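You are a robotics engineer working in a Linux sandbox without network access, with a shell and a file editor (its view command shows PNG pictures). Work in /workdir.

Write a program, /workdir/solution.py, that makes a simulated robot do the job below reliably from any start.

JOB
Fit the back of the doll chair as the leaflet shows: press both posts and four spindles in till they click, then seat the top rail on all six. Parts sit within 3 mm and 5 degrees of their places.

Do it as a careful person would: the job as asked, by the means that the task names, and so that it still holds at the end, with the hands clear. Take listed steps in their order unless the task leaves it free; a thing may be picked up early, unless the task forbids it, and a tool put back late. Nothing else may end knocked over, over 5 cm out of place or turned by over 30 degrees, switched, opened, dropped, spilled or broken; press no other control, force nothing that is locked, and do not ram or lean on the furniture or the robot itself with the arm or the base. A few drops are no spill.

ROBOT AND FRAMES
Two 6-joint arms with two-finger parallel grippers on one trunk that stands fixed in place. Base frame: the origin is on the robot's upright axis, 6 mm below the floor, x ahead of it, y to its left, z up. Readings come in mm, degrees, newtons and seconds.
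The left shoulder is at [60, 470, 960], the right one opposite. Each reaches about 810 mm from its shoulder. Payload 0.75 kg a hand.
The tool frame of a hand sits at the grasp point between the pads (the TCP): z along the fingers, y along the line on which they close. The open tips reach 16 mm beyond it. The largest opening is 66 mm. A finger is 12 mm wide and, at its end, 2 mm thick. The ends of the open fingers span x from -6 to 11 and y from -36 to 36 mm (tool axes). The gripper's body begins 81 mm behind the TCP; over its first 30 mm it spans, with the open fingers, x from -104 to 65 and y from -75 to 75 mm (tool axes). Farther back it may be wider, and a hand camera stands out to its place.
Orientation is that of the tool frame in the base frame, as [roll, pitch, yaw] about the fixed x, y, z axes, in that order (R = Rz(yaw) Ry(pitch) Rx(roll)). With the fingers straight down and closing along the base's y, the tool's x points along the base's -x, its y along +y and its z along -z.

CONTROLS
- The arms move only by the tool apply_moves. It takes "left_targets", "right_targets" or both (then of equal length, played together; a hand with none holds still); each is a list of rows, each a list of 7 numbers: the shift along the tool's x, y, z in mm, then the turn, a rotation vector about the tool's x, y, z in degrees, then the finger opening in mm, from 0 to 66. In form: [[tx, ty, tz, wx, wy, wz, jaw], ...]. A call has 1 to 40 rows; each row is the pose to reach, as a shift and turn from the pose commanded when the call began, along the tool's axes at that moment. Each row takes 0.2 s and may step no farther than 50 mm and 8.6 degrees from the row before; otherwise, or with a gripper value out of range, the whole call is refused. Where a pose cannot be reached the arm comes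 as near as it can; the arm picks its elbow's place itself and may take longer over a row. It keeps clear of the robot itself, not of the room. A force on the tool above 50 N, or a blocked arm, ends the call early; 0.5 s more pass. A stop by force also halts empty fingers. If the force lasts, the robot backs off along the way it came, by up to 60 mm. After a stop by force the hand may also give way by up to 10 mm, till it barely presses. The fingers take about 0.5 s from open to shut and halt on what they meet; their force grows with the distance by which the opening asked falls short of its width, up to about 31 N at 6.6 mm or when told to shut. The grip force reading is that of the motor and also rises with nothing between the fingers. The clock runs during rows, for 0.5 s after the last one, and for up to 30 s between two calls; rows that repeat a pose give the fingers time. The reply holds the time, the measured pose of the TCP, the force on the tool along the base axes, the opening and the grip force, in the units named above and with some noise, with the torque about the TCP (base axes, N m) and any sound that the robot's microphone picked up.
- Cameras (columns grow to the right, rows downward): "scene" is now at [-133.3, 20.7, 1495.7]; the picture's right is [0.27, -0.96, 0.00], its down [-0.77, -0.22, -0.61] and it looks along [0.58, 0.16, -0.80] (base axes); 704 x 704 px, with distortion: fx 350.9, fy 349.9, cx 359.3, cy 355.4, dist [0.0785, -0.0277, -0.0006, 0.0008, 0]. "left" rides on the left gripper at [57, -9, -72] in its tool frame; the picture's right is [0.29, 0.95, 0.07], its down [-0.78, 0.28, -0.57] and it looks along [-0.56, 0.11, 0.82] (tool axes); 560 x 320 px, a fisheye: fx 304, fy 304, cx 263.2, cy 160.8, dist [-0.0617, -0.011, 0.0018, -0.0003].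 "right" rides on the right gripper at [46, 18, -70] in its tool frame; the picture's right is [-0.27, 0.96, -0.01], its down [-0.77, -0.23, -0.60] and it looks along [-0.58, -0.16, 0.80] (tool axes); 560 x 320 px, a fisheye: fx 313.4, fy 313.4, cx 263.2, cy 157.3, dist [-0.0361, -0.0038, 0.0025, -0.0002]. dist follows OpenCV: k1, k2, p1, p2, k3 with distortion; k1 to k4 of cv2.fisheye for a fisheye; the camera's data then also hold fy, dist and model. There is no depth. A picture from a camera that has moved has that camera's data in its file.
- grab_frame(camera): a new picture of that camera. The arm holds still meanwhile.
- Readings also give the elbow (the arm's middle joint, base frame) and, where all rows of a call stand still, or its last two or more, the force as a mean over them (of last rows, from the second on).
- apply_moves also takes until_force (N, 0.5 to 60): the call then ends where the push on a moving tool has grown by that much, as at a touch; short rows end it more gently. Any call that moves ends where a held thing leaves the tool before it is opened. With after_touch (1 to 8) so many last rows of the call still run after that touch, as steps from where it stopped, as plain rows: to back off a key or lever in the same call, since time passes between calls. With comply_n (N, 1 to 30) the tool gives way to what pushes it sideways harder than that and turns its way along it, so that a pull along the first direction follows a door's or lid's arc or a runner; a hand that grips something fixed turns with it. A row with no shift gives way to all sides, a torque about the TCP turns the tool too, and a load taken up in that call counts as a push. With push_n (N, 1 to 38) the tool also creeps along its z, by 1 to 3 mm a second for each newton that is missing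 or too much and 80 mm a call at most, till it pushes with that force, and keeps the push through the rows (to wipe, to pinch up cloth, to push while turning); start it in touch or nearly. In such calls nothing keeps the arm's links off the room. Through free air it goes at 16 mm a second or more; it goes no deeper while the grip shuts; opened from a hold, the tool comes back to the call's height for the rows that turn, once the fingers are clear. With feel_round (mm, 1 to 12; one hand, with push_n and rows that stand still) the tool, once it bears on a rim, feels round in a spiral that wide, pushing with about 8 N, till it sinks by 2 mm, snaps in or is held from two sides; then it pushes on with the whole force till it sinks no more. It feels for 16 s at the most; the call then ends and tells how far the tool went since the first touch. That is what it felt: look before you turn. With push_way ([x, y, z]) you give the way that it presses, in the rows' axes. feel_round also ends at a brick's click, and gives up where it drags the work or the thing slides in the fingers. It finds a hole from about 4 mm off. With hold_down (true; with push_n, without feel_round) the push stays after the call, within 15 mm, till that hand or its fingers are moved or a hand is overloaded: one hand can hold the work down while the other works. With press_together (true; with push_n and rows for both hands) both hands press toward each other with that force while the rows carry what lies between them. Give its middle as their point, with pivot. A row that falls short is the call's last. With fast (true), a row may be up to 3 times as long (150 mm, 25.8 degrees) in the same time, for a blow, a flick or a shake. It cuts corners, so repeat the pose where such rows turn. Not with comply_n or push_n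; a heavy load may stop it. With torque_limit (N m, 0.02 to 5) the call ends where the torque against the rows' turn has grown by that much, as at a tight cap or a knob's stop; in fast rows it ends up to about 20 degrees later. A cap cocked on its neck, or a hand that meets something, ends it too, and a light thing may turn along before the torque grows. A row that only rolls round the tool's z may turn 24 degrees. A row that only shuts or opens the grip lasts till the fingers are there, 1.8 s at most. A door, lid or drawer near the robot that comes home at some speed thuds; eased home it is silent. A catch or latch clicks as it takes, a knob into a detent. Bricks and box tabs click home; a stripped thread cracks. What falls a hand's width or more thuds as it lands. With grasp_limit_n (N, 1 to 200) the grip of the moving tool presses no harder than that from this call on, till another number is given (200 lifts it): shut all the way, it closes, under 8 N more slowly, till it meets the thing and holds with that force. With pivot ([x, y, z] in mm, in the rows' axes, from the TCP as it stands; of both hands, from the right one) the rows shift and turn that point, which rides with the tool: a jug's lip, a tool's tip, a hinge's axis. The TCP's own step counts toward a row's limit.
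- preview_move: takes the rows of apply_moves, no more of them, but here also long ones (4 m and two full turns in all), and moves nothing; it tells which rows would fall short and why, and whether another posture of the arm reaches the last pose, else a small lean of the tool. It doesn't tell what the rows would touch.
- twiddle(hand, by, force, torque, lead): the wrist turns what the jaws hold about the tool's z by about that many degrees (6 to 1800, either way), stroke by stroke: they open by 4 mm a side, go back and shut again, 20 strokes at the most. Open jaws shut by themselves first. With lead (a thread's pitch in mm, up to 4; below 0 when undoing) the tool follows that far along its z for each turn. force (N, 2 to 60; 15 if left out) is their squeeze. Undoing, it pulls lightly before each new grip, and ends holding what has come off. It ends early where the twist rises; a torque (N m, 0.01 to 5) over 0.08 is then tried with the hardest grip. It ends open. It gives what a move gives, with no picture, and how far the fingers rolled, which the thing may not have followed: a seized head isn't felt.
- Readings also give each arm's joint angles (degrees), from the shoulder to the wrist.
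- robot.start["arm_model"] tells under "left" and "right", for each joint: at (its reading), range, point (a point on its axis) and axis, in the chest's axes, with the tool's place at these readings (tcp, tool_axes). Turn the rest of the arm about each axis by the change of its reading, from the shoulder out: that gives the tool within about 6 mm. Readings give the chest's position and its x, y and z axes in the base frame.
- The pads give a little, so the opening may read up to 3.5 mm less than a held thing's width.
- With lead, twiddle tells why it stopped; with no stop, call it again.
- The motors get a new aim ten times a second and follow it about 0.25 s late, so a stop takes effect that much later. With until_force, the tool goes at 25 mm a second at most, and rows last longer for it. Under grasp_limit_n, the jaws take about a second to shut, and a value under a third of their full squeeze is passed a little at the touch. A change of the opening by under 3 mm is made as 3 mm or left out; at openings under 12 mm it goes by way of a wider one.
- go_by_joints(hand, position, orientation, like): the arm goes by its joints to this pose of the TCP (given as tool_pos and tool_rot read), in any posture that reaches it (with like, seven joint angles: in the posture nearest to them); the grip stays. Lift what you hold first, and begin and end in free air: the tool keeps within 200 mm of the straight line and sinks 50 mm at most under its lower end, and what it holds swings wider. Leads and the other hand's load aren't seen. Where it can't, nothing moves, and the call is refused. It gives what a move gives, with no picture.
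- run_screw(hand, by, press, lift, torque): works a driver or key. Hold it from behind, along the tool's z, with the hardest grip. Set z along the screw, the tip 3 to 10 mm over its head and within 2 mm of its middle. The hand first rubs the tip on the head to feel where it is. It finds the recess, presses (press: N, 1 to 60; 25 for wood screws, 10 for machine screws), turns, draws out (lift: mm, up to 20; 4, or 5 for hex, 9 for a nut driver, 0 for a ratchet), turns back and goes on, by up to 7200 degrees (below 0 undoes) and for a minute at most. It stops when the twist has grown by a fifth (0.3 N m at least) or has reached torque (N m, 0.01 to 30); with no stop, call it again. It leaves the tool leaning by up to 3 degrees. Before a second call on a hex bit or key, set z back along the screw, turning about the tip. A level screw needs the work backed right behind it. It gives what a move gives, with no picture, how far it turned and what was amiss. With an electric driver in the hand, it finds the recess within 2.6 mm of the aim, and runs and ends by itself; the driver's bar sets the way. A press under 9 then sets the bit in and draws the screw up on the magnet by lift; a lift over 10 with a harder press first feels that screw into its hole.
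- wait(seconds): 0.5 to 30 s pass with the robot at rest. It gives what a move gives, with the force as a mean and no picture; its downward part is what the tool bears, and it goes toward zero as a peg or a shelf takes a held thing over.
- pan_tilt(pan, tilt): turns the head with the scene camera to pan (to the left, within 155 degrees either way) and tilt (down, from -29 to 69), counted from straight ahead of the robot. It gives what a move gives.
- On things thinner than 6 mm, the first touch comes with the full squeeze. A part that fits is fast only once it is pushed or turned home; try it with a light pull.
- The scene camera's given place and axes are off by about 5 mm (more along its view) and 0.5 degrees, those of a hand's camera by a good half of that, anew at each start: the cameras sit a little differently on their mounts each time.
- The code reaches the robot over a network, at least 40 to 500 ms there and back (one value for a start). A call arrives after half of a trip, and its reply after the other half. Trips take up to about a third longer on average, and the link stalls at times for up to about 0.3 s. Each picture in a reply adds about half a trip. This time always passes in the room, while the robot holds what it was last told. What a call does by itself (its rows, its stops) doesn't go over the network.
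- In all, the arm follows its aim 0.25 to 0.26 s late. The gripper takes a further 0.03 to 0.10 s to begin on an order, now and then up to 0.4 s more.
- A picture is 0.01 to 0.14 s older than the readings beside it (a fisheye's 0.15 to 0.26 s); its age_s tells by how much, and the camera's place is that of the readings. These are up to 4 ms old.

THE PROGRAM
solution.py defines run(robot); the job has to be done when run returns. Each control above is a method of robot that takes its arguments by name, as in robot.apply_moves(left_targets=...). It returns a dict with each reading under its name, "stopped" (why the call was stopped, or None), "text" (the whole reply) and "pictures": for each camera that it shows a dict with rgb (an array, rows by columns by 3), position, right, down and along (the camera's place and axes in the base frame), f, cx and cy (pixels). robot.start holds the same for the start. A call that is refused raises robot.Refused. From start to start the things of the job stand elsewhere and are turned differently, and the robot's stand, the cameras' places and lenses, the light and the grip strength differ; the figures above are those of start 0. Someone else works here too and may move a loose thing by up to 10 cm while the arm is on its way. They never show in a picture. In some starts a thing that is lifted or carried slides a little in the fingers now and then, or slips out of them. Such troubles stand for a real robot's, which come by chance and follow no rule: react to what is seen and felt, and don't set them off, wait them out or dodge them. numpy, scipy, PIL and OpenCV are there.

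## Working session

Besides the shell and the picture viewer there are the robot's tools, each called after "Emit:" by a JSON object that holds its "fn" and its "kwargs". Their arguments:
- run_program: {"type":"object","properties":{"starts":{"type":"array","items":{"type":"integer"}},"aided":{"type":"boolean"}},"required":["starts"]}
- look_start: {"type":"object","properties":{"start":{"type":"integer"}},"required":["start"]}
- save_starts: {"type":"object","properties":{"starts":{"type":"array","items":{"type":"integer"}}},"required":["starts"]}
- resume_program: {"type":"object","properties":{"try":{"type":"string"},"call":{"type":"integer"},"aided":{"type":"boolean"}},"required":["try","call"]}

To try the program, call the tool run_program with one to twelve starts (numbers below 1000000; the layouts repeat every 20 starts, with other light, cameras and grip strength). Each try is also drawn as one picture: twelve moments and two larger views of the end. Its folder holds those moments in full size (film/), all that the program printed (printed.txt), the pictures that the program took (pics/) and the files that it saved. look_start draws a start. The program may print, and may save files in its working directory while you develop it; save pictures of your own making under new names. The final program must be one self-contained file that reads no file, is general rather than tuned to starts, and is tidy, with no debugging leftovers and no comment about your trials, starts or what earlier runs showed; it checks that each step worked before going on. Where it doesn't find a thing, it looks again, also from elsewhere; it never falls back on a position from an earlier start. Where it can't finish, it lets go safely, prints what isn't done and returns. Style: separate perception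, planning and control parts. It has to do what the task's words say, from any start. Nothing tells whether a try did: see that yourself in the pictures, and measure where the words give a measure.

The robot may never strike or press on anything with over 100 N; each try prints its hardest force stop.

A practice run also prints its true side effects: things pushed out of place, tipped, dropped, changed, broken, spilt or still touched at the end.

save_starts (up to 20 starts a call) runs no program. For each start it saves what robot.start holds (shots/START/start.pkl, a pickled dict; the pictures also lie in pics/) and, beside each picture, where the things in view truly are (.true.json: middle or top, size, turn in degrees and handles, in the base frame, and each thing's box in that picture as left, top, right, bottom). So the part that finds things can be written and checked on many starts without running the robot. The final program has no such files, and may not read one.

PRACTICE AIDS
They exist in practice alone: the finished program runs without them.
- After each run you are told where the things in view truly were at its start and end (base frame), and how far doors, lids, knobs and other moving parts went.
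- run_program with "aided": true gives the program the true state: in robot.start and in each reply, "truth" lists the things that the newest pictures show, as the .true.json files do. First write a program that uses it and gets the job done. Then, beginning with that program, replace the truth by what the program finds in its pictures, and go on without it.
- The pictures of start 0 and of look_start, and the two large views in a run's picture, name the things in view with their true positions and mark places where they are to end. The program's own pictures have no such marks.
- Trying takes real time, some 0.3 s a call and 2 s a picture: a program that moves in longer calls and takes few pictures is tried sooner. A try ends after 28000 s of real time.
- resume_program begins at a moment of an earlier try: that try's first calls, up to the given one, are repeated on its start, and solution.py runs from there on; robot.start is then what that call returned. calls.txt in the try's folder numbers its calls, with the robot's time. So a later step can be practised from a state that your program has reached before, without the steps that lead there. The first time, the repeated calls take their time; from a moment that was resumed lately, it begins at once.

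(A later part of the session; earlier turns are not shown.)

```bash
cd /workdir && cat src/10_geometry.py src/20_shapes.py src/30_picture.py
```

```text
"""Fits the back of the doll chair: both posts, then the four spindles, then the top rail.

Perception fits the kit's shapes to the pictures and keeps one Kalman filter over the parts, the cameras
and the arms' errors. Planning chooses grasps, routes and viewpoints from that estimate. Control has one
hand fit a part while the other hand's camera watches; a stick counts as fitted once it has clicked, and
the rail once both its ends are measured to lie on the posts' shoulders.
"""

import copy
import itertools
import re
from collections import namedtuple
from functools import cached_property, lru_cache, partial

import cv2
import numpy as np
from scipy import ndimage
from scipy.sparse.csgraph import dijkstra
from scipy.spatial import ConvexHull
from scipy.spatial.transform import Rotation

# ======================================================================================
# Geometry: poses are 4 x 4 matrices, lengths are in mm, angles in degrees
# ======================================================================================

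UP = np.array([0.0, 0.0, 1.0])


def unit(v):
    return v / (np.linalg.norm(v, axis=-1, keepdims=True) + 1e-12)


def shift(x=0.0, y=0.0, z=0.0):
    return np.array([[1, 0, 0, x], [0, 1, 0, y], [0, 0, 1, z], [0, 0, 0, 1.0]])


def cos_sin(angle):
    return np.cos(np.radians(angle)), np.sin(np.radians(angle))


def turn_x(angle):
    c, s = cos_sin(angle)
    return np.array([[1, 0, 0, 0], [0, c, -s, 0], [0, s, c, 0], [0, 0, 0, 1.0]])


def turn_y(angle):
    c, s = cos_sin(angle)
    return np.array([[c, 0, s, 0], [0, 1, 0, 0], [-s, 0, c, 0], [0, 0, 0, 1.0]])


def turn_z(angle):
    c, s = cos_sin(angle)
    return np.array([[c, -s, 0, 0], [s, c, 0, 0], [0, 0, 1, 0], [0, 0, 0, 1.0]])


def sized(scale):
    return np.diag([scale, scale, scale, 1.0])


def from_twist(twist):
    """The pose of a shift (first three numbers) and a rotation vector (last three)."""
    pose = shift(*twist[:3])
    pose[:3, :3] = cv2.Rodrigues(np.radians(np.asarray(twist[3:], float)))[0]
    return pose


def to_twist(pose):
    return np.r_[pose[:3, 3], Rotation.from_matrix(pose[:3, :3]).as_rotvec(degrees=True)]


def inverse(pose):
    return np.linalg.inv(pose)


def rigid(pose):
    """The pose without its change of size."""
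    return pose @ sized(1 / np.linalg.norm(pose[:3, 0]))


def bearing(vector):
    return np.degrees(np.arctan2(vector[1], vector[0]))


def carry(pose, points):
    return np.asarray(points, float) @ pose[:3, :3].T + pose[:3, 3]


def angle_between(a, b):
    return np.degrees(np.arccos(np.clip(unit(a) @ unit(b), -1, 1)))


# What a picture shows just inside an edge.
PAINT, FOLD, CREAM, WOOD, BLACK = range(5)

Edges = namedtuple("Edges", "points along outward kind")


class Block:
    """A convex solid, given by its corners."""

    def __init__(self, corners, kind):
        self.corners = np.array(corners, float)
        self.kind = kind
        hull = ConvexHull(self.corners)
        self.planes = np.unique(hull.equations.round(6), axis=0)
        self.ridges = []
        for face, neighbours in enumerate(hull.neighbors):
            for k, other in enumerate(neighbours):
                first, second = hull.equations[face, :3], hull.equations[other, :3]
                if other > face and first @ second < 0.99999:
                    a, b = self.corners[np.delete(hull.simplices[face], k)]
                    upper, lower = (first, second) if first[2] >= second[2] else (second, first)
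                    self.ridges.append((a, b, upper, lower))

    @classmethod
    def box(cls, xs, ys, zs, kind):
        return cls(list(itertools.product(xs, ys, zs)), kind)

    def wire(self, spacing):
        """Points along all ridges."""
        return np.vstack([np.linspace(a, b, int(np.linalg.norm(b - a) / spacing) + 2)
                          for a, b, _, _ in self.ridges])

    def edges(self, eye):
        """The outline, and the folds between a painted top and its sides, as seen from eye."""
        rows = []
        for a, b, upper, lower in self.ridges:
            sees_upper, sees_lower = (eye - a) @ upper > 0, (eye - a) @ lower > 0
            if sees_upper != sees_lower:
                outward, kind = upper + lower, self.kind
            elif sees_upper and self.kind == PAINT and upper[2] - lower[2] > 0.6:
                outward, kind = lower - upper, FOLD
            else:
                continue
            count = int(np.linalg.norm(b - a)) + 1
            points = a + np.outer((np.arange(count) + 0.5) / count, b - a)
            rows.append(np.c_[points, np.tile([*unit(b - a), *outward, kind], (count, 1))])
        rows = np.vstack(rows) if rows else np.zeros((0, 10))
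        return Edges(rows[:, :3], rows[:, 3:6], rows[:, 6:9], rows[:, 9].astype(int))

    def hides(self, eye, points, margin):
        """Which of the points lie behind this solid, grown by margin."""
        at_eye = self.planes[:, :3] @ eye + self.planes[:, 3] - margin
        rate = (points - eye) @ self.planes[:, :3].T
        crossing = -at_eye / np.where(np.abs(rate) < 1e-9, 1e-9, rate)
        enters = np.where(rate < -1e-9, crossing, 0).max(axis=1)
        leaves = np.where(rate >= -1e-9, crossing, 1).min(axis=1)
        return np.maximum(enters, 0) < np.minimum(leaves, 1)

    def distance(self, points):
        return (points @ self.planes[:, :3].T + self.planes[:, 3]).max(axis=1)


class Turned:
    """A turned stick along z, with its lower shoulder at z = 0 and a bare tenon at each end."""

    def __init__(self, body, tenon_radius, tip_radius, kind):
        self.kind = kind
        self.tenon_radius, self.shaft_radius = tenon_radius, body[-1][1]
        tenon = [(0.0, tenon_radius), (TENON - TAPER, tenon_radius), (TENON, tip_radius)]
        self.profile = np.array([(-z, r) for z, r in tenon[::-1]] + body
                                + [(STICK + z, r) for z, r in tenon])
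        self.heights = np.arange(-TENON + 0.5, STICK + TENON, 1.0)
        self.planes = np.array([(*cos_sin(angle), 0, -tenon_radius) for angle in range(0, 360, 45)]
                               + [(0, 0, -1, -TENON), (0, 0, 1, -STICK - TENON)])

    def radius(self, z):
        return np.interp(z, *self.profile.T)

    def wire(self, spacing):
        z = np.r_[-TENON, np.linspace(0.01, STICK - 0.01, int(STICK / spacing) + 2),
                  STICK + TENON - TAPER, STICK + TENON]
        return np.vstack([np.c_[self.radius(z) * c, self.radius(z) * s, z]
                          for c, s in map(cos_sin, range(0, 360, 45))])

    def edges(self, eye):
        """Both flanks and the rims of the tips and shoulders, as seen from eye."""
        far, toward = np.hypot(eye[0], eye[1]) + 1e-6, np.arctan2(eye[1], eye[0])
        z = self.heights
        r = self.radius(z)
        slope = (self.radius(z + 0.2) - self.radius(z - 0.2)) / 0.4
        cosine = (r - slope * (z - eye[2])) / far
        kind = np.where((z > 0) & (z < STICK), self.kind, WOOD)
        rows = []
        for side in (1, -1):
            angle = toward + side * np.arccos(np.clip(cosine, -1, 1))
            c, s = np.cos(angle), np.sin(angle)
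            flank = np.c_[r * c, r * s, z, slope * c, slope * s, np.ones_like(z), c, s, -slope, kind]
            rows.append(flank[np.abs(cosine) < 0.9])
        for index, facing, kind in ((0, -1, WOOD), (3, -1, self.kind), (-4, 1, self.kind), (-1, 1, WOOD)):
            height, rim = self.profile[index]
            turn = np.arange(-1.2, 1.21, 1 / rim)
            turn -= turn.mean()
            face_seen = (eye[2] - height) * facing > 0
            if face_seen and kind != WOOD:
                turn = turn[np.abs(np.sin(turn)) * rim > self.tenon_radius + 0.7]
            angle = toward + turn + np.pi * face_seen
            c, s, one = np.cos(angle), np.sin(angle), np.ones_like(angle)
            rows.append(np.c_[rim * c, rim * s, height * one, -s, c, 0 * one,
                              0 * one, 0 * one, facing * one, kind * one])
        rows = np.vstack(rows)
        sight = unit(eye - rows[:, :3])
        probes = rows[:, None, :3] + sight[:, None] * np.array([-12, -6, 3, 6, 12, 20])[:, None]
        rows = rows[self.distance(probes).min(axis=1) > -0.05]
        return Edges(rows[:, :3], unit(rows[:, 3:6]), rows[:, 6:9], rows[:, 9].astype(int))

    def hides(self, eye, points, margin):
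        way = points - eye
        share = np.clip(-(way[:, :2] @ eye[:2]) / ((way[:, :2] ** 2).sum(axis=1) + 1e-9), 0, 1)
        return self.distance(eye + way * share[:, None]) < margin

    def distance(self, points):
        z = points[..., 2]
        return np.maximum(np.hypot(points[..., 0], points[..., 1]) - self.radius(z),
                          np.maximum(-TENON - z, z - STICK - TENON))


class Kinematics:
    """An arm's six joints: waist, shoulder, elbow, forearm roll, wrist bend, wrist roll."""

    LOW = np.array([-150.0, -90.0, 17.0, -168.0, 3.0, -170.0])
    HIGH = np.array([150.0, 69.0, 168.0, 168.0, 122.0, 170.0])
    SPARE = np.array([5.0, 2.5, 11.0, 12.0, 11.0, 12.0])
    UPPER_ARM = np.array([59.55, 0.0, 300.0])
    FOREARM, HAND = 300.0, 199.75

    def __init__(self, side):
        self.mirror = -1 if side == "left" else 1
        self.shoulder = np.array([60.0, -470.0 * self.mirror, 960.0])

    def frames(self, q):
        """The frames behind the shoulder, the elbow and the wrist's bend, and the tool's."""
        shoulder = shift(*self.shoulder) @ turn_z(self.mirror * q[0]) @ turn_y(q[1])
        elbow = shoulder @ shift(*self.UPPER_ARM) @ turn_y(q[2])
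        wrist = elbow @ shift(z=self.FOREARM) @ turn_z(self.mirror * q[3]) @ turn_y(q[4])
        return shoulder, elbow, wrist, wrist @ shift(z=self.HAND) @ turn_z(self.mirror * q[5])

    def tool(self, q):
        return self.frames(q)[3]

    def jacobian(self, q, point):
        """The shift of a point that rides with the tool, and the tool's turn, per degree of each joint."""
        shoulder, elbow, wrist, _ = self.frames(q)
        axes = np.array([self.mirror * UP, shoulder[:3, 1], elbow[:3, 1],
                         self.mirror * elbow[:3, 2], wrist[:3, 1], self.mirror * wrist[:3, 2]])
        origins = np.array([frame[:3, 3] for frame in (shoulder, shoulder, elbow, wrist, wrist, wrist)])
        return np.vstack([np.radians(np.cross(axes, point - origins)).T, axes.T])

    def joints(self, tool):
        """The joint angles for a tool pose, with the elbow up and the wrist bent forward, or None."""
        wrist = tool[:3, 3] - self.HAND * tool[:3, 2] - self.shoulder
        upper, fore = np.linalg.norm(self.UPPER_ARM), self.FOREARM
        cosine = (wrist @ wrist - upper ** 2 - fore ** 2) / (2 * upper * fore)
        if abs(cosine) > 1:
            return None
        bend, crank = np.arccos(cosine), np.arctan2(self.UPPER_ARM[0], self.UPPER_ARM[2])
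        lean = (np.arctan2(np.hypot(*wrist[:2]), wrist[2])
                - np.arctan2(fore * np.sin(bend), upper + fore * cosine))
        waist, (shoulder, elbow) = bearing(wrist), np.degrees([lean - crank, bend + crank])
        m = (turn_z(waist) @ turn_y(shoulder + elbow))[:3, :3].T @ tool[:3, :3]
        roll, flex, spin = bearing(m[:, 2]), angle_between(m[:, 2], UP), bearing((-m[2, 0], m[2, 1]))
        return np.array([self.mirror * waist, shoulder, elbow, self.mirror * roll, flex, self.mirror * spin])

    def allows(self, q, spare=0.0):
        return bool(np.all(q >= self.LOW + spare) and np.all(q <= self.HIGH - spare))


def attitude(heading, dip):
    """The tool's turn with its fingers along heading, dipped below the level, the camera underneath."""
    return turn_z(heading) @ turn_y(90 + dip)


# ======================================================================================
# The shapes of the kit (at a nominal size; its true size is measured) and of the hands.
# The chair's frame: origin in the middle of the seat's top, x toward the back, z up.
# ======================================================================================

STICK, TENON, TAPER = 93.9, 11.6, 4.0
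POST = Turned([(0.0, 7.5), (3.3, 8.25), (8.0, 7.1), (13.5, 9.0), (22.2, 9.75), (31.5, 8.65), (39.0, 6.9),
               (42.4, 8.35), (46.8, 7.15), (70.0, 7.25), (STICK, 7.3)], 4.75, 3.0, PAINT)
SPINDLE = Turned([(0.0, 5.85), (3.3, 6.75), (8.0, 5.5), (13.5, 7.4), (22.2, 8.25), (31.5, 7.2), (39.0, 5.35),
                  (42.4, 6.8), (46.8, 5.7), (70.0, 5.8), (STICK, 5.9)], 3.35, 1.6, CREAM)
SEAT = Block.box((-72.7, 72.7), (-83.85, 83.85), (-16.7, 0), PAINT)
ARCH = np.array([(0.0, 38.1), (14.0, 37.7), (28.0, 36.6), (42.0, 34.7), (56.0, 32.0), (70.0, 28.2), (83.85, 22.6)])
RAIL = Block([(x, side * y, z) for x in (-9.5, 9.5) for side in (1, -1) for y, top in ARCH for z in (0, top)], PAINT)
BACK_X, POST_Y = 53.7, 64.85
BOARD_Z, STAND_Z = -107.3, -90.3
STAND_BLOCKS = (Block.box((-112, -63), (157, 282), (BOARD_Z, STAND_Z), WOOD),
                Block.box((-112, 32), (-262, -137), (BOARD_Z, STAND_Z), WOOD))
LEGS = Block([(a * x, b * y, z) for x, y, z in ((62, 72, -17), (85, 93, BOARD_Z))
              for a in (1, -1) for b in (1, -1)], PAINT)
TABLE_Z = BOARD_Z - 20
BOARD = Block.box((-164, 122), (-314, 314), (TABLE_Z - 50, BOARD_Z), WOOD)
TABLE = Block.box((-500, 500), (-900, 900), (TABLE_Z - 200, TABLE_Z), WOOD)
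LEAFLET_SPACE = Block([(x, y, z) for x, z in ((130, TABLE_Z), (215, 140), (400, 140), (400, TABLE_Z))
                       for y in (-560, 560)], CREAM)
SUPPORTS = (SEAT, *STAND_BLOCKS, BOARD, TABLE)

# How a shape can rest on a level top, with its middle over the origin.
LIES = {RAIL: (np.eye(4), shift(-19, 0, 9.5) @ turn_y(90)),
        **{stick: (shift(-STICK / 2, 0, stick.shaft_radius + 3.1) @ turn_y(91.9),) for stick in (POST, SPINDLE)}}


class Place:
    """A place for a shape, in the chair's frame. final: whether the leaflet wants a part there."""

    def __init__(self, shape, pose, final=False):
        self.shape, self.pose, self.final = shape, pose, final


HOLES = ([Place(POST, shift(BACK_X, y), final=True) for y in (POST_Y, -POST_Y)]
         + [Place(SPINDLE, shift(BACK_X, y), final=True) for y in (36.9, 12.3, -12.3, -36.9)])
CREST = Place(RAIL, shift(BACK_X, 0, STICK), final=True)
STANDS = ([Place(POST, shift(-87.3, y, STAND_Z)) for y in (257.5, 181.4)]
          + [Place(SPINDLE, shift(x, y, STAND_Z)) for x in (-87.3, 7.7) for y in (-161.8, -237.8)])
RESTS = ([Place(RAIL, shift(x, y) @ turn_z(yaw))
          for x, y, yaw in ((-48, 0, 0), (-30, 0, 0), (-30, 0, 20), (-30, 0, -20), (-35, 58, 0), (-35, -58, 0),
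                            (-48, 40, 90), (-48, -40, 90), (-45, 55, 45), (-45, -55, -45))]
         + [Place(RAIL, shift(-32) @ turn_z(yaw) @ LIES[RAIL][1]) for yaw in (-25, 0, 25, 155, 180, 205)]
         + [Place(stick, shift(-22) @ turn_z(yaw) @ LIES[stick][0])
            for stick in (POST, SPINDLE) for yaw in range(0, 360, 30)])

ROBOT_BLOCKS = (Block.box((-300, 165), (-650, 650), (600, 838), BLACK),
                *(Block.box((-120, 135), (y - 80, y + 80), (800, 1000), BLACK) for y in (470, -470)))
HAND_BLOCKS = (Block.box((-38, 38), (-75, 75), (-112, -79), BLACK),
               Block.box((-32, 32), (-32, 32), (-215, -112), BLACK),
               Block.box((-106, -30), (-25, 25), (-130, -78), BLACK))
HAND_CAMERA = Block.box((-13, 13), (-13, 13), (-28, -1), BLACK)
FOREARM = Block.box((-28, 28), (-45, 45), (-20, 315), BLACK)


class Finger(Block):
    """A finger in the tool's frame with the jaws shut; side is the sign of its y."""

    def __init__(self, side):
        self.flip = np.array([1, side, 1])
        sections = ((17, 7.6, -2.4, 0.2, 1.9), (-26, 16.2, -17.8, 4.4, 20.4), (-52, 23.0, -28.0, 7.0, 26.0),
                    (-81, 24.0, -28.0, 0.0, 26.0))
        super().__init__(self.flip * [(x, y, z) for z, *spans in sections for x in spans[:2] for y in spans[2:]],
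                         BLACK)

    def edges(self, eye):
        """The three ridges that the hand's own camera sees as the finger's outline."""
        ridges = (((8.19, 3.16, 14.0), (14.23, 16.06, -16.0), (1, 1, 0), 30),
                  ((-3.36, 0.47, 14.0), (-15.62, 3.84, -20.0), (-1, -1, 0), 30),
                  ((-1.5, 0.24, 16.88), (6.0, 0.24, 17.1), (0, -1, 1), 8))
        rows = np.vstack([np.c_[np.linspace(a, b, count), np.tile([*unit(np.subtract(b, a)), *outward], (count, 1))]
                          for a, b, outward, count in ridges]) * np.tile(self.flip, 3)
        return Edges(rows[:, :3], rows[:, 3:6], rows[:, 6:], np.full(len(rows), BLACK))


FINGERS = {1: Finger(1), -1: Finger(-1)}
PINCH = np.array([2.5, 0.0, 6.5])  # where the pads hold a part
FINGER_CORNER = np.array([7.6, 0.0, 17.0])  # the lowest point of dipped fingers

# ======================================================================================
# Perception, part 1: what a single picture shows
# ======================================================================================


def ramp(value, low, high):
    return np.clip((value - low) / (high - low), 0, 1)


def paintness(rgb):
    """Above zero for the kit's blue-green paint, below zero for wood."""
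    red, green, blue = rgb[..., 0], rgb[..., 1], rgb[..., 2]
    return (0.65 * green + 0.35 * blue - red) / (0.65 * green + 0.35 * blue + red + 20)


def white_balance(rgb):
    """Gains for a camera's colours that give the robot's own dark parts their usual warm grey."""
    pixels = cv2.blur(np.asarray(rgb, np.float32), (5, 5)).reshape(-1, 3) + 1
    light = pixels.mean(axis=1)
    low, high = np.percentile(light, (8, 28))
    tint = np.median((pixels / light[:, None])[(light >= low) & (light <= high)], axis=0)
    return np.clip(np.array([1.1, 1.0, 0.9], np.float32) / tint, 0.75, 1.3)


class Picture:
    """A picture with its lens. Points are given in the camera's frame."""

    def __init__(self, data, gains):
        self.rgb = np.asarray(data["rgb"], np.float32) * gains
        self.size = np.array(self.rgb.shape[1::-1])
        self.focal = np.array([data["f"], data.get("fy", data["f"])])
        self.centre = np.array([data["cx"], data["cy"]])
        self.dist = np.array(data.get("dist", np.zeros(5)), float)
        self.fisheye = data.get("model") == "fisheye"
        self.told_pose = shift(*data["position"])
        axes = np.array([data["right"], data["down"], data["along"]]).T
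        self.told_pose[:3, :3] = Rotation.from_matrix(axes).as_matrix()

    def project(self, points):
        k = self.dist
        if self.fisheye:
            off = np.hypot(points[..., 0], points[..., 1]) + 1e-9
            angle = np.arctan2(off, points[..., 2])
            a2 = np.minimum(angle, 1.4) ** 2
            bent = angle * (1 + a2 * (k[0] + a2 * (k[1] + a2 * (k[2] + a2 * k[3]))))
            return points[..., :2] * (bent / off)[..., None] * self.focal + self.centre
        depth = np.maximum(points[..., 2], 1.0)
        x, y = points[..., 0] / depth, points[..., 1] / depth
        r2 = np.minimum(x * x + y * y, 3.0)
        grow = 1 + r2 * (k[0] + r2 * (k[1] + r2 * k[4]))
        return np.stack([x * grow + 2 * k[2] * x * y + k[3] * (r2 + 2 * x * x),
                         y * grow + 2 * k[3] * x * y + k[2] * (r2 + 2 * y * y)], -1) * self.focal + self.centre

    def rays(self, pixels):
        matrix = np.array([[self.focal[0], 0, self.centre[0]], [0, self.focal[1], self.centre[1]], [0, 0, 1]])
        undistort = cv2.fisheye.undistortPoints if self.fisheye else cv2.undistortPoints
        flat = undistort(np.array(pixels, float).reshape(-1, 1, 2), matrix, self.dist)[:, 0]
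        return unit(np.c_[flat, np.ones(len(flat))])

    def covers(self, points, border=3):
        pixels = self.project(points)
        inside = np.all((pixels >= border) & (pixels <= self.size - 1 - border), axis=-1)
        return inside & (unit(points)[..., 2] > 0.57)

    def colours(self, pixels):
        """The colours at a two-dimensional array of pixel places."""
        pixels = pixels.astype(np.float32)
        return cv2.remap(self.rgb, pixels[..., 0], pixels[..., 1], cv2.INTER_LINEAR,
                         borderMode=cv2.BORDER_REPLICATE)

    def edge_candidates(self, pixels, normals, kind, reach):
        """Searches along each normal for edges that suit the kind.

        Gives two tables with a column for each whole step from -reach to reach: how well an edge
        there suits (0 where there is none), and its exact offset.
        """
        steps = np.arange(-reach - 3, reach + 4)
        line = pixels[:, None] + normals[:, None] * steps[:, None]
        across = (normals[:, ::-1] * [1, -1])[:, None]
        colour = sum(self.colours(line + k * across) for k in (-1.2, 0, 1.2)) / 3
        light, paint = colour.mean(axis=2), paintness(colour)
        change = np.gradient(colour, axis=1)
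        grey = change.mean(axis=2)
        strength = np.sqrt(grey ** 2 + 2.0 * ((change - grey[..., None]) ** 2).sum(axis=2))
        before, here, after = strength[:, 2:-4], strength[:, 3:-3], strength[:, 4:-2]
        light_in, light_out, paint_in, paint_out = light[:, 1:-5], light[:, 5:-1], paint[:, 1:-5], paint[:, 5:-1]
        painted = ramp(paint_in, 0.04, 0.10)
        bare = (1 - ramp(paint_in, 0.08, 0.16)) * ramp(light_in, 25, 45)
        darker_out = ramp((light_in - light_out) / (light_in + 10), 0.03, 0.2)
        suits = np.choose(kind[:, None], [
            painted * (0.4 + 0.6 * ramp(paint_in - paint_out, 0.02, 0.10)),
            painted * ramp(paint_out, 0.02, 0.08) * darker_out,
            bare,
            bare * (0.4 + 0.6 * ramp(paint_out - paint_in, 0.0, 0.05)),
            (1 - ramp(light_in, 90, 140)) * ramp(light_out - light_in, 5, 25)])
        peak = (here >= before) & (here > after)
        inside = np.all((line[:, 3:-3] >= 2) & (line[:, 3:-3] <= self.size - 3), axis=-1)
        score = peak * inside * suits * here ** 2 / (here ** 2 + 5.0 ** 2)
        exact = steps[3:-3] + np.clip(0.5 * (after - before) / (2 * here - before - after + 1e-6), -0.5, 0.5)
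        glare = 0.7 * (light_out - light_in) / (light_out + light_in + 1)  # the brighter side spreads
        return score, exact + glare

    def likeness(self, kind):
        """For each pixel, from 0 to 1: how much it looks like paint, or like a thin cream thing."""
        smooth = cv2.GaussianBlur(self.rgb, (0, 0), 0.7)
        if kind == PAINT:
            return ramp(paintness(smooth), 0.03, 0.10)
        white, width = smooth.min(axis=2), 45 if self.fisheye else 11
        ground = cv2.morphologyEx(white, cv2.MORPH_OPEN, np.ones((width, width), np.uint8))
        return ramp(white / (ground + 1), 1.15, 1.35) * ramp(white, 50, 80) * (paintness(smooth) < 0.05)

    @cached_property
    def dark_spots(self):
        """The middles and areas of small dark spots with paint all round: empty holes in the seat."""
        light = cv2.GaussianBlur(self.rgb[..., 1], (0, 0), 0.6)
        width = 55 if self.fisheye else 9
        ground = cv2.morphologyEx(light, cv2.MORPH_CLOSE, np.ones((width // 2 | 1, width), np.uint8))
        depth = 1 - light / (ground + 1)
        paint = paintness(self.rgb)
        labels, _ = ndimage.label(depth > 0.36)
        spots = []
        for number, box in enumerate(ndimage.find_objects(labels), 1):
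            rows, columns = (slice(part.start - 4, part.stop + 4) for part in box)
            if (min(rows.start, columns.start) < 0 or rows.stop > self.size[1] or columns.stop > self.size[0]
                    or max(rows.stop - rows.start, columns.stop - columns.start) > width + 12):
                continue
            away = ndimage.distance_transform_edt(labels[rows, columns] != number)
            ring = (away > 1.5) & (away < 3.1)
            if np.mean(paint[rows, columns][ring] > 0.07) < 0.9:
                continue
            local = 1 - light[rows, columns] / np.median(light[rows, columns][ring])
            deepest = local[away == 0].max()
            if deepest < 0.3 or local[ring].max() > 0.6 * deepest:
                continue
            weight = ramp(local, 0.25 * deepest, 0.6 * deepest) * (away < 2.1)
            row, column = ndimage.center_of_mass(weight)
            spots.append((columns.start + column, rows.start + row, weight.sum()))
        return np.array(spots).reshape(-1, 3)
```

```bash
cd /workdir && cat src/40_fit.py src/50_world.py
```

```text
# ======================================================================================
# Perception, part 2: fitting known shapes to a picture
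# ======================================================================================

# margin: how far round a body nothing else is trusted to be in view; holes: (middle, radius) of empty ones.
Body = namedtuple("Body", "name shape margin holes", defaults=(1.5, ()))
Fit = namedtuple("Fit", "state covariance found expected surprise merit")


class Marks:
    """The edge points and holes of the sought bodies that a picture should show at one state.

    Each mark is one row: a pixel, the direction in which it is measured, and how far it moves
    that way for each variable of the state. A hole makes two rows. The last variables are the flaws
    of the picture itself: outlines of each kind may look swollen, and all of it a little warped.
    """

    SPACING, FLAWS = 4, 11

    def __init__(self, picture, bodies, sought, poses, slopes, flaws):
        self.picture, self.bodies, self.poses = picture, bodies, poses
        self.backs = inverse(poses)
        edges, holes = [np.zeros((0, 10))], [np.zeros((0, 10))]
        for index, body in enumerate(bodies):
            if body.name in sought:
                edges.append(self.edge_rows(index))
                holes += [self.hole_rows(index, *hole) for hole in body.holes]
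        self.edge_count = sum(map(len, edges))
        rows = np.vstack(edges + holes)
        points, self.pixels, self.normals = rows[:, :3], rows[:, 3:5], rows[:, 5:7]
        self.kind, self.owner, self.area = rows[:, 7].astype(int), rows[:, 8].astype(int), rows[:, 9]
        points = np.c_[points, np.ones(len(points))]
        seen = np.einsum("nij,nj->ni", poses[self.owner, :3], points)
        gradient = np.stack([((picture.project(seen + 0.01 * axis) - picture.project(seen)) * self.normals)
                             .sum(axis=1) / 0.01 for axis in np.eye(3)], axis=1)
        zoom, is_edge = picture.focal[0] / np.linalg.norm(seen, axis=1), np.arange(len(rows)) < self.edge_count
        swell = np.eye(5)[self.kind] * (is_edge * np.hypot(0.2, 0.1 * zoom))[:, None]
        warp = np.c_[0.002 * (self.pixels - picture.centre), np.full(len(rows), 0.2)]
        flawed = np.c_[swell, warp * self.normals[:, :1], warp * self.normals[:, 1:]]
        self.pixels = self.pixels + self.normals * (flawed @ flaws)[:, None]
        self.slopes = np.c_[np.einsum("ni,knij,nj->nk", gradient, slopes[:, self.owner, :3], points, optimize=True),
                            flawed]
        self.noise = np.hypot(0.8, 0.35 * zoom)
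        self.noise[self.edge_count:] /= 3
        self.worth = np.where(is_edge, 1.0, 5.0)

    def in_view(self, index, points):
        seen = carry(self.poses[index], points)
        free = self.picture.covers(seen)
        for other, (body, back) in enumerate(zip(self.bodies, self.backs)):
            if other != index and free.any():
                free[free] = ~body.shape.hides(back[:3, 3], carry(back, seen[free]), body.margin)
        return free

    def edge_rows(self, index):
        edges = self.bodies[index].shape.edges(self.backs[index][:3, 3])
        free = self.in_view(index, edges.points)
        points, along, outward, kind = (part[free] for part in edges)
        pixels, ahead, outside = (self.picture.project(carry(self.poses[index], points + 0.1 * step))
                                  for step in (0, along, outward))
        normals = unit((ahead - pixels)[:, ::-1] * [1, -1])
        normals *= np.sign((normals * (outside - pixels)).sum(axis=1, keepdims=True))
        spacing = self.SPACING if self.picture.fisheye else 2
        _, kept = np.unique(np.c_[pixels // spacing, normals.round()], axis=0, return_index=True)
        return np.c_[points, pixels, normals, kind, np.full(len(kind), index), np.zeros(len(kind))][kept]

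    def hole_rows(self, index, middle, radius):
        rim = middle + radius * np.array([(*cos_sin(angle), 0) for angle in range(0, 360, 20)])
        if unit(self.backs[index][:3, 3] - middle)[2] < 0.12 or not self.in_view(index, rim).all():
            return np.zeros((0, 10))
        m = cv2.moments(self.picture.project(carry(self.poses[index], rim)).astype(np.float32))
        return np.array([(*middle, m["m10"] / m["m00"], m["m01"] / m["m00"], *normal, 0, index, m["m00"])
                         for normal in np.eye(2)])

    def search(self, reach):
        """Collects, for each mark, the best few places in the picture where it may truly be."""
        count = self.edge_count
        score, exact = self.picture.edge_candidates(self.pixels[:count], self.normals[:count],
                                                    self.kind[:count], reach)
        best = np.argsort(-score, axis=1)[:, :2 + reach // 8]
        self.scores = np.take_along_axis(score, best, 1).astype(np.float32)
        self.offsets = np.take_along_axis(exact, best, 1).astype(np.float32)
        spots = np.vstack([self.picture.dark_spots, (-1e3, -1e3, 1)])
        self.spot_offsets = spots[:, :2] - self.pixels[count:, None]
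        ratio = (spots[:, 2] + 12) / (self.area[count:, None] + 12)
        self.spot_scores = (ratio > 0.6) & (ratio < 2.0)

    def match(self, moved, blur):
        """For rows of supposed shifts of the marks: the matching offsets, and how good each match is."""
        count = self.edge_count
        fits = self.scores * np.exp(-0.5 * ((self.offsets - moved[:, :count, None].astype(np.float32)) / blur) ** 2)
        offsets = self.offsets[np.arange(count), fits.argmax(axis=2)]
        holes = np.repeat(moved[:, count:].reshape(len(moved), -1, 2), 2, axis=1)
        misses = np.linalg.norm(self.spot_offsets - holes[:, :, None], axis=3)
        spot_fits = self.spot_scores * np.exp(-0.5 * (misses / blur) ** 2)
        spots = self.spot_offsets[np.arange(holes.shape[1]), spot_fits.argmax(axis=2)]
        return (np.c_[offsets, (spots * self.normals[count:]).sum(axis=2)],
                np.c_[fits.max(axis=2), spot_fits.max(axis=2)])


class ShapeFitter:
    """Finds the state at which the sought bodies lie on their outlines in a picture.

    poses_at(state) gives each body's pose in the camera's frame. The state is searched in units of
    its own uncertainty, from many first guesses, and the best result is a Kalman update.
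    """

    def __init__(self, picture, bodies, poses_at):
        self.picture, self.bodies, self.poses_at = picture, bodies, poses_at

    def marks(self, deviation):
        return Marks(self.picture, self.bodies, self.sought,
                     self.poses_at(self.state + self.root @ deviation), self.slopes, deviation[-Marks.FLAWS:])

    def prepare(self, sought, state, covariance):
        """Finds the few directions of the state that move the sought bodies, and gives their marks."""
        values, vectors = np.linalg.eigh(covariance)
        root = (vectors * np.sqrt(np.abs(values)))[:, values > 1e-12]
        poses = self.poses_at(state)
        slopes = np.array([(self.poses_at(state + 1e-3 * column) - poses) / 1e-3 for column in root.T])
        chosen = [body.name in sought for body in self.bodies]
        basis, weights, _ = np.linalg.svd(slopes[:, chosen].reshape(len(slopes), -1), full_matrices=False)
        basis = basis[:, weights > 1e-5]
        self.sought, self.state = sought, state
        self.root, self.slopes = np.pad(root @ basis, ((0, 0), (0, Marks.FLAWS))), np.tensordot(basis.T, slopes, 1)
        return self.marks(np.zeros(self.root.shape[1]))

    def narrowed(self, covariance, information):
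        return covariance - self.root @ (np.eye(len(information)) - inverse(information)) @ self.root.T

    def foresee(self, sought, state, covariance):
        """The covariance that a good fit would leave."""
        marks = self.prepare(sought, state, covariance)
        information = (0.7 / marks.noise ** 2 * marks.slopes.T) @ marks.slopes
        return self.narrowed(covariance, information + np.eye(len(information)))

    def fit(self, sought, state, covariance):
        """The fit, or None if too little of the sought bodies is in view."""
        marks = self.prepare(sought, state, covariance)
        if marks.edge_count < 12:
            return None
        results = [self.refine(guess, covariance) for guess in self.first_guesses(marks)]
        return max(filter(None, results), key=lambda fit: fit.merit, default=None)

    def first_guesses(self, marks):
        spread = np.percentile(np.linalg.norm(marks.slopes, axis=1), 90)
        marks.search(int(np.clip(3 * spread + 4, 6, 70)))
        size = marks.slopes.shape[1]
        guesses = np.random.default_rng(0).normal(size=(int(np.clip(25 * spread, 12, 300)), size)) * 1.2
        guesses[0] = 0
        for blur in np.geomspace(np.clip(0.7 * spread, 2.0, 12.0), 1.8, 7):
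            offsets, fits = marks.match(guesses @ marks.slopes.T, blur)
            weighted = (fits * marks.worth / (2 * blur) ** 2)[:, None] * marks.slopes.T
            guesses = np.linalg.solve(weighted @ marks.slopes + np.eye(size), weighted @ offsets[..., None])[..., 0]
        moved = guesses @ marks.slopes.T
        merit = marks.match(moved, 1.8)[1] @ marks.worth - (guesses ** 2).sum(axis=1)
        chosen = []
        for k in np.argsort(-merit):
            if len(chosen) < 4 and all(np.abs(moved[k] - moved[other]).max() > 5 for other in chosen):
                chosen.append(k)
        return guesses[chosen]

    def refine(self, deviation, covariance):
        identity = np.eye(len(deviation))
        for blurs in ((4.0, 3.0, 2.5), (2.5, 2.0, 1.5), (1.2, 1.0, 1.0)):
            marks = self.marks(deviation)
            if marks.edge_count < 12:
                return None
            marks.search(int(3 * blurs[0]))
            step = np.zeros_like(deviation)
            for blur in blurs:
                (offsets,), (fits,) = marks.match((marks.slopes @ step)[None], blur)
                weighted = fits / marks.noise ** 2 * marks.slopes.T
                information = weighted @ marks.slopes + identity
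                step = np.linalg.solve(information, weighted @ offsets - deviation)
            deviation = deviation + step
        surprise = deviation @ deviation
        return Fit(self.state + self.root @ deviation, self.narrowed(covariance, information),
                   (fits > 0.3) @ marks.worth, marks.worth.sum(), surprise, (fits - 0.25) @ marks.worth - surprise)


# ======================================================================================
# Perception, part 3: one Kalman filter over the kit, the cameras and the arms' errors
# ======================================================================================


class Part:
    """A part of the kit.

    place: the one it is in, if any; leeway: how far it may have moved unseen;
    measured: whether its pose is known well enough for a grasp.
    """

    def __init__(self, name, shape):
        self.name, self.shape = name, shape
        self.place, self.leeway, self.measured, self.fitted = None, None, False, False

    @property
    def mates(self):
        """The points of the part that have to meet their counterparts."""
        return np.array([(0, POST_Y, 0), (0, -POST_Y, 0)] if self.shape is RAIL else [(0, 0, -TENON)])

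    @property
    def middle(self):
        return UP * (ARCH[0, 1] if self.shape is RAIL else STICK) / 2


class World:
    """A tree of frames, each with an uncertain twist against its parent; pictures narrow them down."""

    JOINT_OFFSETS = (0.8, 0.8, 1.0, 2.5, 1.8, 2.5)
    PLAY = np.array([0.6, 0.6, 0.6, 0.25, 0.25, 0.25])

    def __init__(self, arms, pictures):
        self.arms, self.parts = arms, []
        self.gains = {camera: white_balance(data["rgb"]) for camera, data in pictures.items()}
        self.pictures = {camera: Picture(data, self.gains[camera]) for camera, data in pictures.items()}
        self.state, self.covariance = np.zeros(0), np.zeros((0, 0))
        self.slots, self.links = {}, {}
        self.postures = {side: arm.q for side, arm in arms.items()}
        self.link("scene camera", None, self.pictures["scene"].told_pose, (4, 4, 9, 0.4, 0.4, 0.4))
        for side, arm in arms.items():
            self.link(side + " base", None, np.eye(4), (2.5, 2.5, 2.5, 0.3, 0.3, 0.3),
                      about=shift(*arm.kinematics.shoulder))
            self.renew(side + " joints", self.JOINT_OFFSETS)
            self.link(side, side + " joints", np.eye(4), self.PLAY)
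            self.link(side + " camera", side, inverse(arm.tool) @ self.pictures[side].told_pose,
                      (1.6, 1.6, 4.0, 0.2, 0.2, 0.2))

    def renew(self, name, spread):
        """Forgets all that is known about a group of variables."""
        if name not in self.slots:
            self.slots = {**self.slots, name: len(self.state) + np.arange(len(spread))}
            self.state = np.pad(self.state, (0, len(spread)))
            self.covariance = np.pad(self.covariance, (0, len(spread)))
        self.loosen(name, spread, keep=0.0)

    def loosen(self, name, spread, keep=1.0):
        """Allows for a change of unknown direction in a group of variables."""
        factors, noise = np.ones_like(self.state), np.zeros_like(self.state)
        factors[self.slots[name]], noise[self.slots[name]] = keep, spread
        self.state = self.state * factors
        self.covariance = self.covariance * np.outer(factors, factors) + np.diag(noise ** 2)

    def loosen_along(self, name, change):
        """Allows for about this change, forward or back, in a group of variables."""
        way = np.zeros_like(self.state)
        way[self.slots[name]] = change
        self.covariance = self.covariance + np.outer(way, way)

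    def link(self, name, parent, rest, spread, about=None):
        """Puts a frame at rest in its parent; spread holds along and about the axes of about."""
        about = rest if about is None else about
        self.links = {**self.links, name: (parent, about, inverse(about) @ rest)}
        self.renew(name, spread)

    def put(self, part, parent, rest, spread, about=None):
        self.link(part.name, parent, rest, spread, about)
        if part not in self.parts:
            self.parts = self.parts + [part]

    def put_in_hand(self, part, side):
        pose = self.relative(part.name, side)
        if part.shape is RAIL:  # the pads turn it square
            _, across, along = max(pose[:3, 0], pose[:3, 2], key=lambda axis: abs(axis[1]))
            pose = shift(*PINCH) @ turn_x(-np.degrees(np.arctan(along / across))) @ shift(*-PINCH) @ pose
        self.put(part, side, pose, (0.8, 1.0, 0.8, 1.0, 1.0, 1.0), about=shift(*PINCH))
        part.place, part.leeway = None, (5, 0.5, 5, 3, 10, 3)

    def put_in_place(self, part, place, pose, height_spread=0.3):
        play = 2.0 if place in RESTS else 0.25
        self.put(part, "board" if place in STANDS else "chair", pose, (play, play, height_spread, 0.3, 0.3, play))
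        part.place, part.leeway, part.measured = place, (1 + 4 * play, 1 + 4 * play, 4, 3, 3, 4 * play), True

    def lose(self, part):
        self.parts = [other for other in self.parts if other is not part]
        part.place, part.measured, part.fitted = None, False, False

    def free_places(self, shape, places):
        taken = [part.place for part in self.parts]
        return [place for place in places if place.shape is shape and place not in taken]

    def fixed_parts(self):
        """The parts that ride with the board."""
        return [part for part in self.parts if part.fitted or part.place in STANDS]

    def move_arm(self, side, q):
        """The play of an arm is known the less, the farther it goes from where it was seen."""
        keep = np.exp(-np.linalg.norm(q - self.postures[side]) / 80)
        self.loosen(side, self.PLAY * np.sqrt(1 - keep ** 2), keep)
        self.postures = {**self.postures, side: q}

    def shake(self, side, amount):
        """Allows for a held part's having slid between the fingers."""
        if part := self.held_by(side):
            self.loosen(part.name, amount * np.array([0.4, 0.1, 0.4, 0.3, 1.0, 0.3]))

    def held_by(self, side):
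        return next((part for part in self.parts if self.links[part.name][0] == side), None)

    def pose(self, name, state=None, known=None):
        state = self.state if state is None else state
        known = {None: np.eye(4)} if known is None else known
        if name not in known:
            values = state[self.slots[name]]
            if name in self.links:
                parent, before, after = self.links[name]
                twist = from_twist(values[:6]) @ sized(1 + values[6]) if len(values) > 6 else from_twist(values)
                known[name] = self.pose(parent, state, known) @ before @ twist @ after
            else:
                side = name.split()[0]
                known[name] = (self.pose(side + " base", state, known)
                               @ self.arms[side].kinematics.tool(self.postures[side] + values))
        return known[name]

    def relative(self, name, other, state=None):
        return inverse(self.pose(other, state)) @ self.pose(name, state)

    def slopes(self, name, other, points):
        """How points of one frame move along x and y of another with each variable."""
        here = carry(self.relative(name, other), points)
        moved = [carry(self.relative(name, other, self.state + 1e-4 * step), points)
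                 for step in np.eye(len(self.state))]
        return ((np.array(moved) - here) / 1e-4)[..., :2].transpose(1, 2, 0)

    def doubt(self, slopes, covariance=None):
        """The largest standard deviation of the points with these slopes."""
        covariance = self.covariance if covariance is None else covariance
        return np.sqrt(np.linalg.eigvalsh(slopes @ covariance @ slopes.transpose(0, 2, 1)).max())

    def solids(self):
        """All that a picture may show: a body, the frame that carries it and its pose in that frame."""
        same, solids = np.eye(4), []
        for side, arm in self.arms.items():
            solids += [(Body(side + " fingers", finger), side, shift(y=sign * arm.gap / 2))
                       for sign, finger in FINGERS.items()]
            solids += [(Body(side + " hand", block, 2.0), side, same) for block in HAND_BLOCKS]
            solids += [(Body(side + " hand", HAND_CAMERA, 3.0), side + " camera", same),
                       (Body(side + " hand", FOREARM, 10.0), None, arm.kinematics.frames(self.postures[side])[1])]
        if "board" in self.links:
            holes = [(hole.pose[:3, 3], shape.tenon_radius + 0.2)
                     for shape in (POST, SPINDLE) for hole in self.free_places(shape, HOLES)]
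            solids += [(Body("seat", SEAT, 0.3, holes), "chair", same), (Body("legs", LEGS, 0.0), "chair", same)]
            solids += [(Body("stand", block, 0.3), "board", same) for block in STAND_BLOCKS]
            solids += [(Body(part.name, part.shape, 1.0), part.name, same) for part in self.parts]
        return solids

    def fitter(self, camera):
        """A fitter for the camera's latest picture."""
        bodies, frames, places = zip(*(solid for solid in self.solids() if solid[0].name != camera + " hand"))
        places = np.array(places)

        def poses_at(state):
            known = {None: np.eye(4)}
            return (inverse(self.pose(camera + " camera", state, known))
                    @ np.array([self.pose(frame, state, known) for frame in frames]) @ places)

        return ShapeFitter(self.pictures[camera], bodies, poses_at)

    def take_picture(self, camera, data):
        self.pictures[camera] = Picture(data, self.gains[camera])
        if camera == "scene":
            self.links = {**self.links, "scene camera": (None, self.pictures[camera].told_pose, np.eye(4))}

    def match(self, camera, sought, movable=None, leeway=None):
        """Fits the sought bodies, also supposing that the frame movable has moved by about leeway.

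        Takes in the better fit and gives it; gives False if the bodies aren't there, None if they are out of view.
        """
        fitter = self.fitter(camera)
        fit = fitter.fit(sought, self.state, self.covariance)
        if fit is None or fit.expected < 25:
            return None
        if movable and (fit.merit < 0.55 * fit.expected or fit.surprise > 5):
            moved = copy.copy(self)
            moved.loosen(movable, leeway)
            other = fitter.fit(sought, moved.state, moved.covariance)
            if other and other.merit > fit.merit + 4 + 0.05 * abs(fit.merit):
                fit = other
        if fit.found < 0.47 * fit.expected + 6 or fit.surprise > 40:
            return False
        self.state, self.covariance = fit.state, fit.covariance
        return fit

    def match_kit(self, camera, leave_out=None):
        """Fits the seat and the parts that ride with it. Only the head, which stands still, can tell if they moved."""
        names = {part.name for part in self.fixed_parts() if part is not leave_out} | {"seat"}
        if camera == "scene":
            return self.match(camera, names, "board", (8, 8, 0, 0, 0, 2, 0))
        return self.match(camera, names, camera, 3 * self.PLAY)

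    def match_part(self, camera, part):
        return self.match(camera, {part.name}, part.name, part.leeway)
```

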